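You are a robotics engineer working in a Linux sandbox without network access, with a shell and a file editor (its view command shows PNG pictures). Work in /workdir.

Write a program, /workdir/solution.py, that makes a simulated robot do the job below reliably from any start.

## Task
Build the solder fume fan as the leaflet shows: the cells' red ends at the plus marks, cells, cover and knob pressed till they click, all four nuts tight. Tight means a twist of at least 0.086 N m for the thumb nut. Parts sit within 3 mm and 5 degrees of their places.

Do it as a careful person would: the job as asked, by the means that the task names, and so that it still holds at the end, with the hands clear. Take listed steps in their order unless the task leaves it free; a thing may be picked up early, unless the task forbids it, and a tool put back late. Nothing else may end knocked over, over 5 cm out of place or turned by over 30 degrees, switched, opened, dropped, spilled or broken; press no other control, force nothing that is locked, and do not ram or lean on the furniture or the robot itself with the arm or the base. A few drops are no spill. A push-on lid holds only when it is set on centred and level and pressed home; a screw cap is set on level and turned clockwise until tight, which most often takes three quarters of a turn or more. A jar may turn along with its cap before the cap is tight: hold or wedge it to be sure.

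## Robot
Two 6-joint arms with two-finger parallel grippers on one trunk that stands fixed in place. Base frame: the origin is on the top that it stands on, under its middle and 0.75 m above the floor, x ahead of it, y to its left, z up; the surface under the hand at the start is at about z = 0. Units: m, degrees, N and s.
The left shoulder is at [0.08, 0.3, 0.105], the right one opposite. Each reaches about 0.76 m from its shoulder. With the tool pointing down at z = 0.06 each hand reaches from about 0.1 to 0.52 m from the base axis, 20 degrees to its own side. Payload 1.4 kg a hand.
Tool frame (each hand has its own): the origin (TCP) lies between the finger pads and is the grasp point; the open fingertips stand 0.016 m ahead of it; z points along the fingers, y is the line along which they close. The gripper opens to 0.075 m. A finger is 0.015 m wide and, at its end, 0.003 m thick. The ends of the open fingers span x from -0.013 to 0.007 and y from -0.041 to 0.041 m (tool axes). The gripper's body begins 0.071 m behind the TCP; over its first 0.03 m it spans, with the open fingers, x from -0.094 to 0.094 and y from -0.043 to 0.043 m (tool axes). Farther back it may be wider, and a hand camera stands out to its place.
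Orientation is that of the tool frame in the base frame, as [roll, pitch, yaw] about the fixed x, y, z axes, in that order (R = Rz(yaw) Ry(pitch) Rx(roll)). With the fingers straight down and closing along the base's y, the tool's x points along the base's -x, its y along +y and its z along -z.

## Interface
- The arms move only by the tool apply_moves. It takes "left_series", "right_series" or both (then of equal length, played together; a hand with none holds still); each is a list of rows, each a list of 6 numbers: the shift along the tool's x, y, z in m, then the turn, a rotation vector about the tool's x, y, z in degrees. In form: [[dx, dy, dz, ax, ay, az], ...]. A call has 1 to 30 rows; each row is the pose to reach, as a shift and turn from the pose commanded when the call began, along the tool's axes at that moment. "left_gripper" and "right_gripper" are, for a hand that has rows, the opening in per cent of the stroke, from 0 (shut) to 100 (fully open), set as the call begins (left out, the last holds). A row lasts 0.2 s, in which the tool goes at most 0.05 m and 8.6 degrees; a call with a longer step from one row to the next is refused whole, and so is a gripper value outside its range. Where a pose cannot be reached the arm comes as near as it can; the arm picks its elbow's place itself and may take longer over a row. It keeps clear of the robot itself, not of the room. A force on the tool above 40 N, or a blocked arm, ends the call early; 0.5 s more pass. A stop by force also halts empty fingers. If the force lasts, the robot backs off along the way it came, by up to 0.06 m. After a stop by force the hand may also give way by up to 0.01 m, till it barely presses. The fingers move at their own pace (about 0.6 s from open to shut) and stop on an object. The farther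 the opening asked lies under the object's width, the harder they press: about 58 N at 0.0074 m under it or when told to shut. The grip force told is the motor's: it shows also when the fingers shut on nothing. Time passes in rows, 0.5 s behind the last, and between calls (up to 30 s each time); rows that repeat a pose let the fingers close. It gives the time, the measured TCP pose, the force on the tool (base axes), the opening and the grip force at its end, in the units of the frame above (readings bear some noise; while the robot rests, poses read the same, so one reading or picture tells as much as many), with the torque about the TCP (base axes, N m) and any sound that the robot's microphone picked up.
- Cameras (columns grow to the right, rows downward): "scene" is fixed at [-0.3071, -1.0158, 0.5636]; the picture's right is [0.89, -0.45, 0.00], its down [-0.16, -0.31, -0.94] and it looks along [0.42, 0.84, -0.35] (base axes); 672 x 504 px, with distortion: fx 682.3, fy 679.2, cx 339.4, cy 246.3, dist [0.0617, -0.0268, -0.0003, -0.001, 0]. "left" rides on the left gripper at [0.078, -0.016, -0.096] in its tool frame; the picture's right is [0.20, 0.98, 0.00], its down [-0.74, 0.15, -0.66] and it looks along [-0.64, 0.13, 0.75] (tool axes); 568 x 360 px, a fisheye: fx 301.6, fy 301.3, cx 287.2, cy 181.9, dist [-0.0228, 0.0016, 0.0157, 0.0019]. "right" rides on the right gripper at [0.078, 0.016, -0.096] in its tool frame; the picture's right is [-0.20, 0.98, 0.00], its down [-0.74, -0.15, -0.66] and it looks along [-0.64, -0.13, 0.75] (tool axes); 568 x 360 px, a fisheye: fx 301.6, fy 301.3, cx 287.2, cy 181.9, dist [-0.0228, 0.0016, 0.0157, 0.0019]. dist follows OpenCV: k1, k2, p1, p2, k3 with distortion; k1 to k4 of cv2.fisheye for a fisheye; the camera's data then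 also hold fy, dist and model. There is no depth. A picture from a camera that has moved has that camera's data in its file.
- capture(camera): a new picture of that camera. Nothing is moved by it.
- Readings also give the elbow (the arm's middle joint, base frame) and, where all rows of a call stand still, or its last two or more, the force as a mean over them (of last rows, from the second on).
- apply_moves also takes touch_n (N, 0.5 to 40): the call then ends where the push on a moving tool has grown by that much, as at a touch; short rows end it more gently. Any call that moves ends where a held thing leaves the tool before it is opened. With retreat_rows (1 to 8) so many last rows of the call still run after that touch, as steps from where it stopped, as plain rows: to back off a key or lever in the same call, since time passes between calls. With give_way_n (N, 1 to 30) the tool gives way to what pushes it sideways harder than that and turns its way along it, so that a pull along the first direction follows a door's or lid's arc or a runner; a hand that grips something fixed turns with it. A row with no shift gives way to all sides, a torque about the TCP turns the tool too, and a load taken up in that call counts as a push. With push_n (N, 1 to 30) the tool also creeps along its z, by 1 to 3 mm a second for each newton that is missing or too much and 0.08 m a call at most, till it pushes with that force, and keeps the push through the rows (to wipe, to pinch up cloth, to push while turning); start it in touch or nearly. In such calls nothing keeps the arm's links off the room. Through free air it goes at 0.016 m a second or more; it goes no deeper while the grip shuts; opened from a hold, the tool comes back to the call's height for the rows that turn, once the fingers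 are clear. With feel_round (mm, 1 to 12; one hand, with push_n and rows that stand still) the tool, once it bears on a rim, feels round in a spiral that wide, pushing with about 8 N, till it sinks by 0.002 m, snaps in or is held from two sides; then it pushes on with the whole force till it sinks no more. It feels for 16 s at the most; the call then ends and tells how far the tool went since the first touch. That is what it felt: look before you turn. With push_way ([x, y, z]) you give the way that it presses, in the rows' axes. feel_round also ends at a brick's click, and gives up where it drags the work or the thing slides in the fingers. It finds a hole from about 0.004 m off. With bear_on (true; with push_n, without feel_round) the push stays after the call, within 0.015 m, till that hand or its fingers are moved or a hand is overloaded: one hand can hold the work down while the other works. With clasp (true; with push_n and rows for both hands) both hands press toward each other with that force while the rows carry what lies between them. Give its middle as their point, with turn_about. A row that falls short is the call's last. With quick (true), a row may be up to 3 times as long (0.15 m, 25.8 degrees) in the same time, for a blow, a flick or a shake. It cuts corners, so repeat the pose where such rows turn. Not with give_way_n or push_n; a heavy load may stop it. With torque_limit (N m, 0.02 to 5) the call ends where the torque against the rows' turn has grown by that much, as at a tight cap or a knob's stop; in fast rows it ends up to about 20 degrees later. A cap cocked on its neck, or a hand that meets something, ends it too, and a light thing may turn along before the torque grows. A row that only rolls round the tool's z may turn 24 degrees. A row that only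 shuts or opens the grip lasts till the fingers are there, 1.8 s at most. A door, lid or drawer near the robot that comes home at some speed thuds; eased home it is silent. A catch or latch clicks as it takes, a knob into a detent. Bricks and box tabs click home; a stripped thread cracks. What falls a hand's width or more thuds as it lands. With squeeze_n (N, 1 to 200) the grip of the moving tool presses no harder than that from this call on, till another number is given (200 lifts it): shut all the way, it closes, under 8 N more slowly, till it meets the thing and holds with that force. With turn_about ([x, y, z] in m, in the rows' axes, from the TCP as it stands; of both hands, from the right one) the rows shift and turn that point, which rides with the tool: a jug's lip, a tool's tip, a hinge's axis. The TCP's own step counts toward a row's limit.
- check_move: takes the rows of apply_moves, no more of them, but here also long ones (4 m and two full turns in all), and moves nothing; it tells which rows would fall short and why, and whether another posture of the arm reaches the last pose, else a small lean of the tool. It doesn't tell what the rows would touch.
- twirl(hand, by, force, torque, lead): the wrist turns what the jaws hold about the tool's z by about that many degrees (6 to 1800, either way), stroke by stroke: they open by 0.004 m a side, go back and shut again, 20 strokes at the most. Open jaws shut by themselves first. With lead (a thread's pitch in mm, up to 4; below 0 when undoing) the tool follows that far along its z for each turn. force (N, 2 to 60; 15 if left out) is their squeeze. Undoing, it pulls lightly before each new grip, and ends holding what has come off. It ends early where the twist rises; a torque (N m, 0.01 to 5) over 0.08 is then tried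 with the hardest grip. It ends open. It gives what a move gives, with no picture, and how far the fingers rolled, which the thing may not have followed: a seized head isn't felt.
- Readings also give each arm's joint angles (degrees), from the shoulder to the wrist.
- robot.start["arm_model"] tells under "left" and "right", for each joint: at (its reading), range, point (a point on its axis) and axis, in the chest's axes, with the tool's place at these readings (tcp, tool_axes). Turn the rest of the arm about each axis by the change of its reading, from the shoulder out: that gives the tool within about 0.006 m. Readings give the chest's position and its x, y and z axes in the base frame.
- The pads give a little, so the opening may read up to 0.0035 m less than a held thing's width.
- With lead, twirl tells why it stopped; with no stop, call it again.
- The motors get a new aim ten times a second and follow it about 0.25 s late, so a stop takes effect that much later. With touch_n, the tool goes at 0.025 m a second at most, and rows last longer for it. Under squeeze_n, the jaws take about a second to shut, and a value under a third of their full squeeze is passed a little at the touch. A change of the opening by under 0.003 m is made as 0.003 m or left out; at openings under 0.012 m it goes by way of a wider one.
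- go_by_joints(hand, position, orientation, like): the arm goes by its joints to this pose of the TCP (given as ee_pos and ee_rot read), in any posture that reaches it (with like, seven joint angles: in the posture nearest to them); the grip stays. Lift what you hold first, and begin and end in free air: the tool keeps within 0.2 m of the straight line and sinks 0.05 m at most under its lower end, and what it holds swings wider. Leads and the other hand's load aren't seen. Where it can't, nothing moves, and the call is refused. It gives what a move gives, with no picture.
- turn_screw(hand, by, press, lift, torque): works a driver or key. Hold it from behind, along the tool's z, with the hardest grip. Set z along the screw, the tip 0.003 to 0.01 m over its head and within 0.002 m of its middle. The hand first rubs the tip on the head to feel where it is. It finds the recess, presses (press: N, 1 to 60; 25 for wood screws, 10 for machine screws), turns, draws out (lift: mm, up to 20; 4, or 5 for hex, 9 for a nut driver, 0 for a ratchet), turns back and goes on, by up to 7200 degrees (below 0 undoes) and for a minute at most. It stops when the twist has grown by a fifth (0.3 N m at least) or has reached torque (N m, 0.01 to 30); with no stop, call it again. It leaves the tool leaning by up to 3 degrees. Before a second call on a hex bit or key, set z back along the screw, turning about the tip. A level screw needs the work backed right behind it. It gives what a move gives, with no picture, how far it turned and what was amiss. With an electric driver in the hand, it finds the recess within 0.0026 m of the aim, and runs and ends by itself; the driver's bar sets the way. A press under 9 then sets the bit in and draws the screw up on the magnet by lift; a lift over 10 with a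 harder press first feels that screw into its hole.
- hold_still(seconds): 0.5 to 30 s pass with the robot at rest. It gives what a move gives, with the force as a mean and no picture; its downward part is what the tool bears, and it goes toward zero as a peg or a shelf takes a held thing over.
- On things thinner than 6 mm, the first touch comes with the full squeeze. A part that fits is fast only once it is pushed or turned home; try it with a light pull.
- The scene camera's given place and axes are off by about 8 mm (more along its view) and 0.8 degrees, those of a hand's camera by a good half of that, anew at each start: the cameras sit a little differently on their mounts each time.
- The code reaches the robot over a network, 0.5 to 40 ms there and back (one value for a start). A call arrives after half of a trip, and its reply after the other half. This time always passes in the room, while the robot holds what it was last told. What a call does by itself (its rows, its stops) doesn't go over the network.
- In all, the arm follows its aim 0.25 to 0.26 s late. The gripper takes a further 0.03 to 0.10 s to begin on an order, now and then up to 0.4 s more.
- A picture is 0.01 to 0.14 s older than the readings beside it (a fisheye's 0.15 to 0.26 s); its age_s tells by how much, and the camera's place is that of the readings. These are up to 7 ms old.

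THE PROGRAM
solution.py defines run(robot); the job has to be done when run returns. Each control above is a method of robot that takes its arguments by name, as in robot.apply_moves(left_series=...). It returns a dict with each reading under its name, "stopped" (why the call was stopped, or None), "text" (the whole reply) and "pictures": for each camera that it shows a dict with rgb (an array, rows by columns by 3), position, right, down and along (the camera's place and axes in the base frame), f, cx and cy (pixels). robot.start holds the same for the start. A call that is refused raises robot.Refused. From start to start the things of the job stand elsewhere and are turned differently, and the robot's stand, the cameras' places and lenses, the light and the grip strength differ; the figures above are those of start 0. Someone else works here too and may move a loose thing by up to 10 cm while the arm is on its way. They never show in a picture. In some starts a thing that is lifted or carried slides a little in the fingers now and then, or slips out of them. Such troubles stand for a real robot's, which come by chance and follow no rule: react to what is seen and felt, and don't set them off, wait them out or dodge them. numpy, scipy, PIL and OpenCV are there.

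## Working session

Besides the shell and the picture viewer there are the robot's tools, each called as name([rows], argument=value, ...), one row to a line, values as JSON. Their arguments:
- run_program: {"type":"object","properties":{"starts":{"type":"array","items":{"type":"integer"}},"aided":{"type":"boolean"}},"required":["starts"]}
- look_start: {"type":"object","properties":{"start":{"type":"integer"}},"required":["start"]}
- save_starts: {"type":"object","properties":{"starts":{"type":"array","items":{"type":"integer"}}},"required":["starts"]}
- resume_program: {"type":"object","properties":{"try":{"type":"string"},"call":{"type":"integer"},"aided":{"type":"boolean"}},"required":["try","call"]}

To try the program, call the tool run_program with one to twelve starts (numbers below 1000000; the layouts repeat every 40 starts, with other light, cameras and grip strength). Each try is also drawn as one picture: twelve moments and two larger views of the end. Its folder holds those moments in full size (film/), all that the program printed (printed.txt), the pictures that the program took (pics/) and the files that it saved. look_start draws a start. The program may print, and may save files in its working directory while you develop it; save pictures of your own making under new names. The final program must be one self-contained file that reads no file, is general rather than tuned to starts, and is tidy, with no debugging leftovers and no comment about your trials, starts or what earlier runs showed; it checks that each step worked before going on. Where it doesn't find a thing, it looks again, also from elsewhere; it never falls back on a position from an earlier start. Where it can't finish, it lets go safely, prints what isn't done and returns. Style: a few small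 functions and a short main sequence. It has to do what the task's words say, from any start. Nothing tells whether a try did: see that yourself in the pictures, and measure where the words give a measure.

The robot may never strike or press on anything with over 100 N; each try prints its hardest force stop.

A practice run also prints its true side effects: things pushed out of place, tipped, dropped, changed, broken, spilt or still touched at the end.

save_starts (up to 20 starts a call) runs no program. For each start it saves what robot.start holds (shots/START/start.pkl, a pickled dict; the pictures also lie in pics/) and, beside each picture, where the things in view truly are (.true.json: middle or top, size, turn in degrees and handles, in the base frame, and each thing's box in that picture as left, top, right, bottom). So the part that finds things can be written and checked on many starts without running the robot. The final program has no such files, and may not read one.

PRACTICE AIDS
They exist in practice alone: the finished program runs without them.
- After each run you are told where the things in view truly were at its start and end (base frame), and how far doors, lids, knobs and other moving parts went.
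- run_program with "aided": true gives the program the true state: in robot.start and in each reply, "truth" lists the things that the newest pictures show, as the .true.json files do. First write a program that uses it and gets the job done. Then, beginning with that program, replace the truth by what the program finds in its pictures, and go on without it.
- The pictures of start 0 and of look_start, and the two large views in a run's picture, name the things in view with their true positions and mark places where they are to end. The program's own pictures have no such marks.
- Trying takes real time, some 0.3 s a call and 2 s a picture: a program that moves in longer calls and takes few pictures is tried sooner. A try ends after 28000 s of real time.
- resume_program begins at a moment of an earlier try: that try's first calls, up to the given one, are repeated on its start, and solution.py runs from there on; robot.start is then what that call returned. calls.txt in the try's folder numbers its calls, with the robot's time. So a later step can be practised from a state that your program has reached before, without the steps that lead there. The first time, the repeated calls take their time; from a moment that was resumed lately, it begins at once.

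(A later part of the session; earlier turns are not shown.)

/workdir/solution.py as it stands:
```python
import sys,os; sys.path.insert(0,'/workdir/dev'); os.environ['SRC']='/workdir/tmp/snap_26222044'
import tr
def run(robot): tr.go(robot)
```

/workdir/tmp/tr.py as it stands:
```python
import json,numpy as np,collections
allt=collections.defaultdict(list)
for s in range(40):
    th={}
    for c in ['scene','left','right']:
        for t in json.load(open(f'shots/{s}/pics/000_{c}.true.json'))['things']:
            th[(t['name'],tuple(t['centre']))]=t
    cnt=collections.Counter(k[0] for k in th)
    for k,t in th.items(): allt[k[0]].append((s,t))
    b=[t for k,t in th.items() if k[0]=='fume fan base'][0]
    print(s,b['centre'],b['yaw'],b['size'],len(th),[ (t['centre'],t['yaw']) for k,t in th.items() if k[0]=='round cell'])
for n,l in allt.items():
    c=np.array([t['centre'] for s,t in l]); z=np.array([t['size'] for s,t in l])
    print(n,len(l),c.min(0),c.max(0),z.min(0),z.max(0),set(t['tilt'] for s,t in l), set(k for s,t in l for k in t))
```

run_program(starts=[30,23,32,33,34,35,36,38,39,0,1,2], aided=true)

```text
start 30: the program ran to its end; ended at 811 s after 443 calls; force stops 0; side effects: none; picture: runs/035_start30/film.png
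truly, at the start (base frame, m): fume fan base middle [0.24, -0.046, 0.037], turned 93.0 degrees; rubber spacer middle [0.215, 0.068, 0.005], turned 96.0 degrees; rubber spacer middle [0.262, 0.142, 0.005], turned -54.0 degrees; rubber spacer middle [0.407, -0.039, 0.005], turned 10.0 degrees; square fan middle [0.47, 0.05, 0.013], turned -89.0 degrees; filter frame middle [0.467, -0.045, 0.006], turned -77.0 degrees; carbon filter middle [0.065, -0.128, 0.005], turned 45.0 degrees; fan guard middle [0.38, 0.05, 0.016], turned -86.0 degrees; round cell middle [0.355, 0.146, 0.014], turned -86.0 degrees; round cell middle [0.393, 0.149, 0.014], turned 94.0 degrees; thumb nut middle [0.107, 0.126, 0.006], turned -160.0 degrees; thumb nut middle [0.123, 0.089, 0.006], turned -166.0 degrees; thumb nut middle [0.205, 0.2, 0.006], turned -95.0 degrees; thumb nut middle [0.296, 0.106, 0.006], turned 114.0 degrees; cell cover middle [0.447, -0.143, 0.012], turned 168.0 degrees; speed knob middle [0.342, -0.075, 0.008], turned -76.0 degrees
truly, at the end (base frame, m): fume fan base middle [0.243, -0.048, 0.037], turned 92.0 degrees; rubber spacer middle [0.207, 0.018, 0.021], turned 96.0 degrees; rubber spacer middle [0.26, -0.031, 0.021], turned 129.0 degrees; rubber spacer middle [0.21, -0.032, 0.021], turned 13.0 degrees; square fan middle [0.47, 0.05, 0.013], turned -89.0 degrees; filter frame middle [0.467, -0.045, 0.006], turned -77.0 degrees; carbon filter middle [0.065, -0.128, 0.005], turned 45.0 degrees; fan guard middle [0.38, 0.05, 0.016], turned -86.0 degrees; thumb nut middle [0.107, 0.126, 0.006], turned -160.0 degrees; thumb nut middle [0.123, 0.089, 0.006], turned -166.0 degrees; thumb nut middle [0.205, 0.2, 0.006], turned -95.0 degrees; thumb nut middle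 [0.296, 0.106, 0.006], turned 114.0 degrees; cell cover middle [0.236, -0.088, 0.028], turned -88.0 degrees; speed knob middle [0.277, -0.043, 0.026], turned -81.0 degrees; arcade stick case middle [0.277, 0.365, 0.042], turned -90.0 degrees; green t-shirt middle [0.326, -0.344, 0.023], its own corners (two of the hem, then the upper outer ends) [[0.318, -0.314, 0.001], [0.307, -0.337, 0.001], [0.35, -0.394, 0.001], [0.244, -0.329, 0.007]], the middle of its top edge [0.387, -0.344, 0.01], 23% lying open
234 Setback: the fingers did not get down round the spacer.
237 Setback: the spacer is not where it should be.
250 Setback: the spacer is not where it should be.
257 Setback: the spacer is not where it should be.
287 Setback: the spacer is not where it should be.
308 Setback: the spacer is not where it should be.
370 Setback: the spacer is not where it should be.
386 Setback: the spacer is not where it should be.
441 Setback: no spacer was found.
441 Giving up: the spacer could not be fitted.
443 Not done: spacer, fan, frame, filter, guard, nut, nut, nut, nut.

start 23: the program ran to its end; ended at 1335 s after 670 calls; force stops 0; side effects: none; picture: runs/035_start23/film.png
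truly, at the start (base frame, m): fume fan base middle [0.252, 0.05, 0.037], turned -90.0 degrees; rubber spacer middle [0.084, 0.033, 0.005], turned -33.0 degrees; rubber spacer middle [0.166, -0.078, 0.005], turned -87.0 degrees; rubber spacer middle [0.122, 0.148, 0.005], turned 102.0 degrees; rubber spacer middle [0.341, -0.026, 0.005], turned 133.0 degrees; square fan middle [0.484, 0.15, 0.013], turned -77.0 degrees; filter frame middle [0.431, -0.203, 0.006], turned -62.0 degrees; carbon filter middle [0.139, 0.047, 0.005], turned 29.0 degrees; fan guard middle [0.379, 0.107, 0.016], turned -91.0 degrees; round cell middle [0.362, 0.206, 0.014], turned -91.0 degrees; round cell middle [0.4, 0.205, 0.014], turned 89.0 degrees; thumb nut middle [0.134, 0.321, 0.006], turned -54.0 degrees; thumb nut middle [0.31, 0.167, 0.006], turned 156.0 degrees; thumb nut middle [0.262, 0.239, 0.006], turned -153.0 degrees; thumb nut middle [0.216, 0.194, 0.006], turned -127.0 degrees; cell cover middle [0.266, -0.113, 0.012], turned -106.0 degrees
truly, at the end (base frame, m): fume fan base middle [0.251, 0.049, 0.037], turned -91.0 degrees; rubber spacer middle [0.233, -0.018, 0.02], turned -42.0 degrees; rubber spacer middle [0.284, -0.018, 0.02], turned 97.0 degrees; square fan middle [0.259, 0.007, 0.037], turned -91.0 degrees; filter frame middle [0.259, 0.007, 0.056], turned 0.0 degrees; carbon filter middle [0.259, 0.007, 0.057], turned -1.0 degrees; fan guard middle [0.259, 0.007, 0.064], turned 179.0 degrees; thumb nut middle [0.234, -0.018, 0.073], turned 55.0 degrees; thumb nut middle [0.234, 0.032, 0.073], turned 100.0 degrees; thumb nut middle [0.284, 0.032, 0.073], turned 131.0 degrees; thumb nut middle [0.284, -0.018, 0.073], turned -160.0 degrees; cell cover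 middle [0.26, 0.089, 0.028], turned -90.0 degrees; speed knob middle [0.217, 0.045, 0.026], turned -150.0 degrees; arcade stick case middle [0.277, 0.415, 0.042], turned -90.0 degrees; green t-shirt middle [0.326, -0.295, 0.024], its own corners (two of the hem, then the upper outer ends) [[0.319, -0.265, 0.001], [0.307, -0.287, 0.001], [0.35, -0.344, 0.001], [0.246, -0.278, 0.007]], the middle of its top edge [0.387, -0.294, 0.01], 23% lying open; blue arcade button middle [0.409, 0.353, 0.016], turned -90.0 degrees
548 Setback: the fingers did not get down round the nut.
558 Setback: the nut needs another grip.
670 The fume fan is built.

start 32: the program ran to its end; ended at 1297 s after 692 calls; force stops 0; side effects: none; picture: runs/035_start32/film.png
truly, at the start (base frame, m): fume fan base middle [0.144, -0.086, 0.037], turned 61.0 degrees; rubber spacer middle [0.323, -0.081, 0.005], turned -113.0 degrees; rubber spacer middle [0.2, -0.232, 0.005], turned -157.0 degrees; rubber spacer middle [0.417, -0.249, 0.005], turned 23.0 degrees; square fan middle [0.458, 0.119, 0.013], turned -85.0 degrees; filter frame middle [0.442, -0.046, 0.006], turned 27.0 degrees; carbon filter middle [0.268, 0.053, 0.005], turned -142.0 degrees; fan guard middle [0.365, 0.073, 0.016], turned -90.0 degrees; round cell middle [0.3, 0.213, 0.009], turned 174.0 degrees; round cell middle [0.384, 0.171, 0.014], turned 90.0 degrees; thumb nut middle [0.086, 0.134, 0.006], turned 158.0 degrees; thumb nut middle [0.185, 0.122, 0.006], turned 142.0 degrees; thumb nut middle [0.191, 0.187, 0.006], turned -82.0 degrees; cell cover middle [0.349, -0.161, 0.012], turned -113.0 degrees; speed knob middle [0.473, -0.127, 0.008], turned -49.0 degrees; blue arcade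 button middle [0.409, 0.303, 0.016], turned -90.0 degrees
truly, at the end (base frame, m): fume fan base middle [0.149, -0.087, 0.037], turned 59.0 degrees; rubber spacer middle [0.129, -0.055, 0.02], turned 117.0 degrees; rubber spacer middle [0.172, -0.08, 0.02], turned -56.0 degrees; rubber spacer middle [0.198, -0.038, 0.02], turned -11.0 degrees; square fan middle [0.163, -0.047, 0.037], turned -121.0 degrees; filter frame middle [0.163, -0.046, 0.056], turned -31.0 degrees; carbon filter middle [0.163, -0.047, 0.057], turned -121.0 degrees; fan guard middle [0.163, -0.046, 0.064], turned -121.0 degrees; thumb nut middle [0.155, -0.012, 0.073], turned 150.0 degrees; thumb nut middle [0.172, -0.081, 0.073], turned 110.0 degrees; thumb nut middle [0.198, -0.038, 0.073], turned -143.0 degrees; thumb nut middle [0.129, -0.055, 0.073], turned -92.0 degrees; cell cover middle [0.121, -0.117, 0.028], turned -121.0 degrees; speed knob middle [0.18, -0.101, 0.026], turned -158.0 degrees; arcade stick case middle [0.277, 0.365, 0.042], turned -90.0 degrees; green t-shirt middle [0.326, -0.345, 0.024], its own corners (two of the hem, then the upper outer ends) [[0.319, -0.315, 0.001], [0.307, -0.337, 0.001], [0.35, -0.394, 0.001], [0.246, -0.328, 0.007]], the middle of its top edge [0.387, -0.344, 0.01], 23% lying open
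692 The fume fan is built.

start 33: the program ran to its end; ended at 1328 s after 688 calls; force stops 0; side effects: none; picture: runs/035_start33/film.png
truly, at the start (base frame, m): fume fan base middle [0.242, 0.004, 0.037], turned 68.0 degrees; rubber spacer middle [0.338, -0.091, 0.005], turned -106.0 degrees; rubber spacer middle [0.244, -0.13, 0.005], turned -18.0 degrees; rubber spacer middle [0.12, 0.095, 0.005], turned 71.0 degrees; rubber spacer middle [0.416, -0.172, 0.005], turned 58.0 degrees; square fan middle [0.464, 0.089, 0.013], turned -95.0 degrees; filter frame middle [0.452, -0.244, 0.006], turned -76.0 degrees; carbon filter middle [0.162, -0.193, 0.005], turned 126.0 degrees; fan guard middle [0.372, 0.068, 0.016], turned -94.0 degrees; round cell middle [0.359, 0.167, 0.014], turned -94.0 degrees; round cell middle [0.397, 0.164, 0.014], turned 86.0 degrees; thumb nut middle [0.128, 0.213, 0.006], turned -9.0 degrees; thumb nut middle [0.217, 0.193, 0.006], turned -155.0 degrees; thumb nut middle [0.27, 0.179, 0.006], turned 42.0 degrees; thumb nut middle [0.172, 0.138, 0.006], turned -116.0 degrees; cell cover middle [0.425, -0.084, 0.012], turned -101.0 degrees
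truly, at the end (base frame, m): fume fan base middle [0.246, 0.008, 0.037], turned 66.0 degrees; rubber spacer middle [0.223, 0.037, 0.02], turned 19.0 degrees; rubber spacer middle [0.268, 0.016, 0.02], turned 133.0 degrees; rubber spacer middle [0.289, 0.062, 0.02], turned 111.0 degrees; square fan middle [0.255, 0.05, 0.037], turned 66.0 degrees; filter frame middle [0.255, 0.05, 0.056], turned -24.0 degrees; carbon filter middle [0.256, 0.049, 0.057], turned 156.0 degrees; fan guard middle [0.255, 0.049, 0.064], turned -114.0 degrees; thumb nut middle [0.288, 0.063, 0.073], turned -158.0 degrees; thumb nut middle [0.242, 0.083, 0.073], turned 99.0 degrees; thumb nut middle [0.268, 0.017, 0.073], turned -53.0 degrees; thumb nut middle [0.222, 0.037, 0.073], turned -77.0 degrees; cell cover middle [0.222, -0.025, 0.028], turned -114.0 degrees; speed knob middle [0.278, -0.002, 0.026], turned -129.0 degrees; arcade stick case middle [0.277, 0.365, 0.042], turned -90.0 degrees; green t-shirt middle [0.326, -0.345, 0.024], its own corners (two of the hem, then the upper outer ends) [[0.319, -0.315, 0.001], [0.307, -0.337, 0.001], [0.35, -0.394, 0.001], [0.246, -0.328, 0.007]], the middle of its top edge [0.387, -0.344, 0.01], 23% lying open
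438 Setback: no way leads to a pose.
511 Setback: the nut is not where it should be.
688 The fume fan is built.

start 34: the program ran to its end; ended at 1372 s after 709 calls; force stops 0; side effects: none; picture: runs/035_start34/film.png
truly, at the start (base frame, m): fume fan base middle [0.259, -0.008, 0.037], turned -86.0 degrees; rubber spacer middle [0.16, -0.087, 0.005], turned 60.0 degrees; rubber spacer middle [0.185, -0.214, 0.005], turned -123.0 degrees; rubber spacer middle [0.184, -0.128, 0.005], turned 79.0 degrees; square fan middle [0.461, 0.055, 0.013], turned 178.0 degrees; filter frame middle [0.456, -0.088, 0.006], turned 86.0 degrees; carbon filter middle [0.163, 0.044, 0.005], turned 172.0 degrees; fan guard middle [0.372, 0.061, 0.016], turned -93.0 degrees; round cell middle [0.359, 0.16, 0.014], turned -93.0 degrees; round cell middle [0.397, 0.158, 0.014], turned 87.0 degrees; thumb nut middle [0.285, 0.215, 0.006], turned 8.0 degrees; thumb nut middle [0.249, 0.155, 0.006], turned 32.0 degrees; cell cover middle [0.331, -0.167, 0.012], turned 76.0 degrees; speed knob middle [0.399, -0.009, 0.008], turned 140.0 degrees; blue arcade button middle [0.409, 0.303, 0.016], turned -90.0 degrees; red arcade button middle [0.409, 0.245, 0.016], turned 58.0 degrees
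truly, at the end (base frame, m): fume fan base middle [0.259, -0.01, 0.037], turned -87.0 degrees; rubber spacer middle [0.296, -0.075, 0.02], turned -7.0 degrees; rubber spacer middle [0.243, -0.028, 0.02], turned -17.0 degrees; rubber spacer middle [0.246, -0.079, 0.02], turned -47.0 degrees; square fan middle [0.27, -0.051, 0.037], turned -177.0 degrees; filter frame middle [0.269, -0.052, 0.056], turned 3.0 degrees; carbon filter middle [0.269, -0.052, 0.057], turned -177.0 degrees; fan guard middle [0.27, -0.052, 0.064], turned -177.0 degrees; thumb nut middle [0.246, -0.078, 0.073], turned -25.0 degrees; thumb nut middle [0.296, -0.075, 0.073], turned -26.0 degrees; thumb nut middle [0.293, -0.026, 0.073], turned 18.0 degrees; thumb nut middle [0.243, -0.028, 0.073], turned 38.0 degrees; cell cover middle [0.265, 0.03, 0.028], turned 93.0 degrees; speed knob middle [0.225, -0.016, 0.026], turned 95.0 degrees; arcade stick case middle [0.277, 0.365, 0.042], turned -90.0 degrees; green t-shirt middle [0.326, -0.345, 0.024], its own corners (two of the hem, then the upper outer ends) [[0.319, -0.315, 0.001], [0.307, -0.337, 0.001], [0.35, -0.394, 0.001], [0.246, -0.328, 0.007]], the middle of its top edge [0.387, -0.344, 0.01], 23% lying open
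177 Setback: the spacer does not show between the fingers.
181 Setback: the spacer is not where it should be.
709 The fume fan is built.

start 35: the program ran to its end; ended at 1281 s after 644 calls; force stops 0; side effects: none; picture: runs/035_start35/film.png
truly, at the start (base frame, m): fume fan base middle [0.174, 0.063, 0.037], turned -16.0 degrees; rubber spacer middle [0.095, -0.076, 0.005], turned 104.0 degrees; rubber spacer middle [0.383, 0.045, 0.005], turned 33.0 degrees; rubber spacer middle [0.13, 0.157, 0.005], turned -50.0 degrees; rubber spacer middle [0.261, -0.162, 0.005], turned 136.0 degrees; square fan middle [0.403, 0.133, 0.013], turned -17.0 degrees; filter frame middle [0.416, -0.06, 0.006], turned -69.0 degrees; carbon filter middle [0.224, -0.092, 0.005], turned 90.0 degrees; fan guard middle [0.315, 0.123, 0.016], turned -90.0 degrees; round cell middle [0.296, 0.221, 0.014], turned -90.0 degrees; round cell middle [0.334, 0.221, 0.014], turned 90.0 degrees; thumb nut middle [0.145, 0.269, 0.006], turned -15.0 degrees; thumb nut middle [0.18, 0.207, 0.006], turned 9.0 degrees; thumb nut middle [0.213, 0.156, 0.006], turned -77.0 degrees; thumb nut middle [0.25, 0.187, 0.006], turned 110.0 degrees; cell cover middle [0.325, -0.105, 0.012], turned -90.0 degrees
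truly, at the end (base frame, m): fume fan base middle [0.178, 0.063, 0.037], turned -17.0 degrees; rubber spacer middle [0.237, 0.027, 0.02], turned -85.0 degrees; rubber spacer middle [0.189, 0.042, 0.02], turned 58.0 degrees; square fan middle [0.22, 0.058, 0.037], turned 73.0 degrees; filter frame middle [0.221, 0.058, 0.056], turned -107.0 degrees; carbon filter middle [0.22, 0.058, 0.057], turned 163.0 degrees; fan guard middle [0.22, 0.058, 0.064], turned -107.0 degrees; thumb nut middle [0.237, 0.027, 0.073], turned -121.0 degrees; thumb nut middle [0.204, 0.089, 0.073], turned -99.0 degrees; thumb nut middle [0.189, 0.041, 0.073], turned 155.0 degrees; thumb nut middle [0.252, 0.075, 0.073], turned 27.0 degrees; cell cover middle [0.142, 0.082, 0.028], turned -17.0 degrees; speed knob middle [0.172, 0.029, 0.026], turned 3.0 degrees; arcade stick case middle [0.227, 0.415, 0.042], turned -90.0 degrees; green t-shirt middle [0.276, -0.295, 0.024], its own corners (two of the hem, then the upper outer ends) [[0.269, -0.265, 0.001], [0.257, -0.287, 0.001], [0.3, -0.344, 0.001], [0.196, -0.278, 0.007]], the middle of its top edge [0.337, -0.294, 0.01], 23% lying open; blue arcade button middle [0.359, 0.353, 0.016], turned -90.0 degrees
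644 The fume fan is built.

start 36: the program ran to its end; ended at 1322 s after 684 calls; force stops 0; side effects: none; picture: runs/035_start36/film.png
truly, at the start (base frame, m): fume fan base middle [0.243, -0.017, 0.037], turned -84.0 degrees; rubber spacer middle [0.089, -0.118, 0.005], turned -143.0 degrees; rubber spacer middle [0.144, 0.165, 0.005], turned 84.0 degrees; square fan middle [0.459, 0.108, 0.013], turned -90.0 degrees; filter frame middle [0.474, 0.03, 0.006], turned -92.0 degrees; carbon filter middle [0.143, -0.131, 0.005], turned 149.0 degrees; fan guard middle [0.355, 0.022, 0.016], turned -101.0 degrees; round cell middle [0.355, 0.122, 0.014], turned -101.0 degrees; round cell middle [0.392, 0.115, 0.014], turned 79.0 degrees; thumb nut middle [0.097, 0.158, 0.006], turned 132.0 degrees; thumb nut middle [0.147, 0.005, 0.006], turned -167.0 degrees; thumb nut middle [0.258, 0.195, 0.006], turned 140.0 degrees; thumb nut middle [0.205, 0.174, 0.006], turned -89.0 degrees; cell cover middle [0.406, -0.188, 0.012], turned -88.0 degrees; speed knob middle [0.338, -0.058, 0.008], turned 14.0 degrees; blue arcade button middle [0.409, 0.303, 0.016], turned -90.0 degrees
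truly, at the end (base frame, m): fume fan base middle [0.243, -0.016, 0.037], turned -84.0 degrees; rubber spacer middle [0.283, -0.079, 0.02], turned 162.0 degrees; rubber spacer middle [0.228, -0.034, 0.02], turned 162.0 degrees; rubber spacer middle [0.277, -0.03, 0.02], turned 117.0 degrees; rubber spacer middle [0.233, -0.084, 0.02], turned 73.0 degrees; square fan middle [0.255, -0.057, 0.037], turned -84.0 degrees; filter frame middle [0.255, -0.057, 0.056], turned -174.0 degrees; carbon filter middle [0.255, -0.057, 0.057], turned 96.0 degrees; fan guard middle [0.255, -0.057, 0.064], turned -174.0 degrees; thumb nut middle [0.277, -0.03, 0.073], turned 4.0 degrees; thumb nut middle [0.282, -0.08, 0.073], turned 116.0 degrees; thumb nut middle [0.233, -0.085, 0.073], turned 47.0 degrees; thumb nut middle [0.228, -0.035, 0.073], turned 176.0 degrees; cell cover middle [0.247, 0.024, 0.028], turned -84.0 degrees; speed knob middle [0.209, -0.024, 0.026], turned -160.0 degrees; arcade stick case middle [0.277, 0.365, 0.042], turned -90.0 degrees
684 The fume fan is built.

start 38: the program ran to its end; ended at 1296 s after 675 calls; force stops 0; side effects: none; picture: runs/035_start38/film.png
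truly, at the start (base frame, m): fume fan base middle [0.201, 0.009, 0.037], turned -82.0 degrees; rubber spacer middle [0.07, -0.046, 0.005], turned 102.0 degrees; rubber spacer middle [0.315, -0.133, 0.005], turned -45.0 degrees; rubber spacer middle [0.109, 0.013, 0.005], turned -161.0 degrees; rubber spacer middle [0.233, -0.203, 0.005], turned 73.0 degrees; square fan middle [0.421, 0.125, 0.013], turned -73.0 degrees; filter frame middle [0.418, 0.018, 0.006], turned 18.0 degrees; carbon filter middle [0.318, -0.07, 0.005], turned -85.0 degrees; fan guard middle [0.331, 0.048, 0.016], turned -90.0 degrees; round cell middle [0.312, 0.147, 0.014], turned -90.0 degrees; round cell middle [0.35, 0.146, 0.014], turned 90.0 degrees; thumb nut middle [0.078, 0.068, 0.006], turned 111.0 degrees; thumb nut middle [0.082, 0.123, 0.006], turned 155.0 degrees; thumb nut middle [0.124, 0.134, 0.006], turned 121.0 degrees; cell cover middle [0.394, -0.181, 0.012], turned -21.0 degrees; speed knob middle [0.211, -0.119, 0.008], turned -23.0 degrees
truly, at the end (base frame, m): fume fan base middle [0.202, 0.008, 0.037], turned -83.0 degrees; rubber spacer middle [0.194, -0.061, 0.02], turned 72.0 degrees; rubber spacer middle [0.188, -0.011, 0.02], turned -101.0 degrees; rubber spacer middle [0.244, -0.054, 0.02], turned 94.0 degrees; square fan middle [0.215, -0.033, 0.037], turned -83.0 degrees; filter frame middle [0.215, -0.033, 0.056], turned 7.0 degrees; carbon filter middle [0.215, -0.032, 0.057], turned -83.0 degrees; fan guard middle [0.216, -0.032, 0.064], turned -173.0 degrees; thumb nut middle [0.237, -0.005, 0.073], turned 1.0 degrees; thumb nut middle [0.243, -0.054, 0.073], turned 25.0 degrees; thumb nut middle [0.194, -0.061, 0.073], turned 164.0 degrees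; thumb nut middle [0.187, -0.011, 0.073], turned 109.0 degrees; cell cover middle [0.205, 0.049, 0.028], turned 97.0 degrees; speed knob middle [0.169, 0.0, 0.026], turned -172.0 degrees; green t-shirt middle [0.276, -0.345, 0.024], its own corners (two of the hem, then the upper outer ends) [[0.269, -0.315, 0.001], [0.257, -0.337, 0.001], [0.3, -0.394, 0.001], [0.196, -0.328, 0.007]], the middle of its top edge [0.337, -0.344, 0.01], 23% lying open; arcade stick case middle [0.227, 0.365, 0.042], turned -90.0 degrees
675 The fume fan is built.

start 39: the program ran to its end; ended at 1345 s after 659 calls; force stops 0; side effects: none; picture: runs/035_start39/film.png
truly, at the start (base frame, m): fume fan base middle [0.21, 0.058, 0.037], turned -89.0 degrees; rubber spacer middle [0.151, -0.054, 0.005], turned -75.0 degrees; rubber spacer middle [0.354, -0.201, 0.005], turned -98.0 degrees; rubber spacer middle [0.299, -0.069, 0.005], turned 152.0 degrees; rubber spacer middle [0.353, -0.097, 0.005], turned -150.0 degrees; square fan middle [0.408, 0.121, 0.013], turned -68.0 degrees; filter frame middle [0.411, -0.012, 0.006], turned 22.0 degrees; carbon filter middle [0.307, 0.045, 0.005], turned -147.0 degrees; fan guard middle [0.315, 0.123, 0.016], turned -90.0 degrees; round cell middle [0.243, 0.238, 0.009], turned -93.0 degrees; round cell middle [0.334, 0.221, 0.014], turned 90.0 degrees; thumb nut middle [-0.032, 0.112, 0.006], turned -48.0 degrees; thumb nut middle [0.131, 0.149, 0.006], turned -56.0 degrees; thumb nut middle [0.143, 0.248, 0.006], turned -162.0 degrees; thumb nut middle [0.133, 0.213, 0.006], turned -91.0 degrees; cell cover middle [0.232, -0.093, 0.012], turned 114.0 degrees
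truly, at the end (base frame, m): fume fan base middle [0.213, 0.055, 0.037], turned -91.0 degrees; rubber spacer middle [0.195, -0.011, 0.02], turned -15.0 degrees; rubber spacer middle [0.245, -0.012, 0.02], turned 176.0 degrees; square fan middle [0.22, 0.013, 0.037], turned -91.0 degrees; filter frame middle [0.22, 0.013, 0.056], turned -1.0 degrees; carbon filter middle [0.22, 0.014, 0.057], turned -91.0 degrees; fan guard middle [0.22, 0.013, 0.064], turned 179.0 degrees; thumb nut middle [0.245, -0.012, 0.073], turned -71.0 degrees; thumb nut middle [0.245, 0.038, 0.073], turned -48.0 degrees; thumb nut middle [0.195, -0.012, 0.073], turned 28.0 degrees; thumb nut middle [0.195, 0.038, 0.073], turned 151.0 degrees; cell cover middle [0.221, 0.095, 0.028], turned 89.0 degrees; speed knob middle [0.179, 0.052, 0.026], turned -98.0 degrees; arcade stick case middle [0.227, 0.415, 0.042], turned -90.0 degrees; green t-shirt middle [0.276, -0.295, 0.024], its own corners (two of the hem, then the upper outer ends) [[0.269, -0.265, 0.001], [0.257, -0.287, 0.001], [0.3, -0.344, 0.001], [0.196, -0.278, 0.007]], the middle of its top edge [0.337, -0.294, 0.01], 23% lying open; blue arcade button middle [0.359, 0.353, 0.016], turned -90.0 degrees
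82 Setback: the cover is not where it should be.
341 Setback: no way leads to a pose.
348 Setback: no way leads to a pose.
659 The fume fan is built.

start 0: the program ran to its end; ended at 1320 s after 679 calls; force stops 0; side effects: none; picture: runs/035_start0/film.png
truly, at the start (base frame, m): fume fan base middle [0.19, -0.067, 0.037], turned -170.0 degrees; rubber spacer middle [0.224, 0.082, 0.005], turned 175.0 degrees; rubber spacer middle [0.174, 0.088, 0.005], turned 149.0 degrees; rubber spacer middle [0.181, 0.051, 0.005], turned 111.0 degrees; rubber spacer middle [0.32, -0.083, 0.005], turned 92.0 degrees; square fan middle [0.465, 0.112, 0.013], turned -55.0 degrees; filter frame middle [0.471, -0.158, 0.006], turned -156.0 degrees; carbon filter middle [0.042, -0.099, 0.005], turned -76.0 degrees; fan guard middle [0.368, 0.022, 0.016], turned -92.0 degrees; round cell middle [0.352, 0.121, 0.014], turned -92.0 degrees; round cell middle [0.39, 0.12, 0.014], turned 88.0 degrees; thumb nut middle [0.135, 0.119, 0.006], turned 124.0 degrees; thumb nut middle [0.123, 0.021, 0.006], turned -149.0 degrees; thumb nut middle [0.195, 0.136, 0.006], turned -33.0 degrees; thumb nut middle [0.273, 0.154, 0.006], turned 137.0 degrees; cell cover middle [0.34, -0.17, 0.012], turned -139.0 degrees
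truly, at the end (base frame, m): fume fan base middle [0.188, -0.067, 0.037], turned -171.0 degrees; rubber spacer middle [0.127, -0.109, 0.02], turned 170.0 degrees; rubber spacer middle [0.119, -0.06, 0.02], turned 156.0 degrees; square fan middle [0.148, -0.081, 0.037], turned -81.0 degrees; filter frame middle [0.148, -0.081, 0.056], turned -171.0 degrees; carbon filter middle [0.148, -0.081, 0.057], turned 9.0 degrees; fan guard middle [0.148, -0.081, 0.064], turned -171.0 degrees; thumb nut middle [0.176, -0.102, 0.073], turned 63.0 degrees; thumb nut middle [0.127, -0.11, 0.073], turned 154.0 degrees; thumb nut middle [0.119, -0.06, 0.073], turned -94.0 degrees; thumb nut middle [0.168, -0.052, 0.073], turned 41.0 degrees; cell cover middle [0.229, -0.068, 0.028], turned -171.0 degrees; arcade stick case middle [0.277, 0.365, 0.042], turned -90.0 degrees; green t-shirt middle [0.326, -0.345, 0.024], its own corners (two of the hem, then the upper outer ends) [[0.319, -0.315, 0.001], [0.307, -0.337, 0.001], [0.35, -0.394, 0.001], [0.246, -0.328, 0.007]], the middle of its top edge [0.387, -0.344, 0.01], 23% lying open; green arcade button middle [0.409, 0.419, 0.016], turned 21.0 degrees; blue arcade button middle [0.409, 0.477, 0.016], turned 169.0 degrees
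679 The fume fan is built.

start 1: the program ran to its end; ended at 1254 s after 657 calls; force stops 0; side effects: none; picture: runs/035_start1/film.png
truly, at the start (base frame, m): fume fan base middle [0.255, -0.033, 0.037], turned 0.0 degrees; rubber spacer middle [0.469, -0.137, 0.005], turned -125.0 degrees; rubber spacer middle [0.097, 0.002, 0.005], turned 139.0 degrees; rubber spacer middle [0.097, -0.047, 0.005], turned 54.0 degrees; rubber spacer middle [0.049, -0.109, 0.005], turned 71.0 degrees; square fan middle [0.474, 0.077, 0.013], turned -57.0 degrees; filter frame middle [0.457, -0.029, 0.006], turned 17.0 degrees; carbon filter middle [0.392, -0.165, 0.005], turned -65.0 degrees; fan guard middle [0.365, 0.073, 0.016], turned -90.0 degrees; round cell middle [0.346, 0.171, 0.014], turned -90.0 degrees; round cell middle [0.254, 0.142, 0.009], turned -87.0 degrees; thumb nut middle [0.142, 0.25, 0.006], turned 16.0 degrees; thumb nut middle [0.243, 0.2, 0.006], turned 173.0 degrees; thumb nut middle [0.134, 0.185, 0.006], turned 23.0 degrees; thumb nut middle [0.194, 0.08, 0.006], turned -44.0 degrees; cell cover middle [0.295, -0.164, 0.012], turned -75.0 degrees
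truly, at the end (base frame, m): fume fan base middle [0.256, -0.033, 0.037], turned -1.0 degrees; rubber spacer middle [0.272, -0.049, 0.02], turned -162.0 degrees; rubber spacer middle [0.322, -0.05, 0.02], turned 82.0 degrees; rubber spacer middle [0.323, -0.001, 0.02], turned 21.0 degrees; rubber spacer middle [0.273, 0.001, 0.02], turned 22.0 degrees; square fan middle [0.297, -0.025, 0.037], turned -1.0 degrees; filter frame middle [0.297, -0.025, 0.056], turned -91.0 degrees; carbon filter middle [0.297, -0.024, 0.057], turned -2.0 degrees; fan guard middle [0.297, -0.025, 0.064], turned 179.0 degrees; thumb nut middle [0.322, -0.051, 0.073], turned -97.0 degrees; thumb nut middle [0.273, 0.0, 0.073], turned 103.0 degrees; thumb nut middle [0.272, -0.05, 0.073], turned 61.0 degrees; thumb nut middle [0.323, -0.001, 0.073], turned -93.0 degrees; cell cover middle [0.216, -0.024, 0.028], turned 179.0 degrees; speed knob middle [0.259, -0.067, 0.026], turned 179.0 degrees; arcade stick case middle [0.277, 0.365, 0.042], turned -90.0 degrees
657 The fume fan is built.

start 2: the program ran to its end; ended at 1307 s after 677 calls; force stops 0; side effects: none; picture: runs/035_start2/film.png
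truly, at the start (base frame, m): fume fan base middle [0.266, -0.012, 0.037], turned -94.0 degrees; rubber spacer middle [0.456, -0.051, 0.005], turned -135.0 degrees; rubber spacer middle [0.145, -0.124, 0.005], turned -117.0 degrees; rubber spacer middle [0.165, 0.061, 0.005], turned 25.0 degrees; rubber spacer middle [0.377, -0.09, 0.005], turned -40.0 degrees; square fan middle [0.474, 0.105, 0.013], turned -61.0 degrees; filter frame middle [0.374, -0.017, 0.006], turned 20.0 degrees; carbon filter middle [0.061, -0.164, 0.005], turned 129.0 degrees; fan guard middle [0.365, 0.073, 0.016], turned -90.0 degrees; round cell middle [0.298, 0.19, 0.009], turned -53.0 degrees; round cell middle [0.384, 0.171, 0.014], turned 90.0 degrees; thumb nut middle [0.111, 0.169, 0.006], turned 130.0 degrees; thumb nut middle [0.209, 0.135, 0.006], turned -149.0 degrees; thumb nut middle [0.2, 0.173, 0.006], turned 87.0 degrees; thumb nut middle [0.282, 0.127, 0.006], turned -101.0 degrees; cell cover middle [0.348, -0.167, 0.012], turned -63.0 degrees
truly, at the end (base frame, m): fume fan base middle [0.268, -0.015, 0.037], turned -95.0 degrees; rubber spacer middle [0.246, -0.08, 0.02], turned -160.0 degrees; rubber spacer middle [0.295, -0.084, 0.02], turned -40.0 degrees; square fan middle [0.272, -0.057, 0.037], turned -95.0 degrees; filter frame middle [0.273, -0.057, 0.056], turned 85.0 degrees; carbon filter middle [0.272, -0.056, 0.057], turned 175.0 degrees; fan guard middle [0.273, -0.057, 0.064], turned 175.0 degrees; thumb nut middle [0.3, -0.035, 0.073], turned 1.0 degrees; thumb nut middle [0.246, -0.08, 0.073], turned 154.0 degrees; thumb nut middle [0.25, -0.03, 0.073], turned 106.0 degrees; thumb nut middle [0.296, -0.084, 0.073], turned -179.0 degrees;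 cell cover middle [0.28, 0.024, 0.028], turned -95.0 degrees; speed knob middle [0.234, -0.016, 0.026], turned 156.0 degrees; arcade stick case middle [0.277, 0.365, 0.042], turned -90.0 degrees; green t-shirt middle [0.326, -0.345, 0.024], its own corners (two of the hem, then the upper outer ends) [[0.319, -0.315, 0.001], [0.307, -0.337, 0.001], [0.35, -0.394, 0.001], [0.246, -0.328, 0.007]], the middle of its top edge [0.387, -0.344, 0.01], 23% lying open; yellow arcade button middle [0.409, 0.361, 0.016], turned 95.0 degrees
306 Setback: the filter needs another grip.
677 The fume fan is built.
```

```bash
cd /workdir; ls; wc -l src/*; cat dev/build.sh; cat dev/mk.sh; ls -d 03*
```

```text
dev
pics
runs
shots
solution.py
src
start0
tmp
  152 src/a_geom.py
  154 src/b_shapes.py
  130 src/c_view.py
  217 src/d_belief.py
  132 src/e_arm.py
   88 src/f_find.py
  279 src/g_bench.py
  150 src/h_plan.py
  398 src/i_job.py
 1700 total
#!/bin/bash
# concatenates src into the self-contained solution.py
cd /workdir; cat src/*.py > ${1:-solution.py}; python -m pyflakes ${1:-solution.py} 2>/dev/null; python -c "import ast;ast.parse(open('${1:-solution.py}').read())"; wc -l ${1:-solution.py}
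#!/bin/bash
# snapshot src and write a tracing solution.py
cd /workdir; d=/workdir/tmp/snap_$(date +%d%H%M%S); cp -r src $d
cat > solution.py <<E
import sys,os; sys.path.insert(0,'/workdir/dev'); os.environ['SRC']='$d'
import tr
def run(robot): tr.go(robot)
E
echo $dls: cannot access '03*': No such file or directory
```

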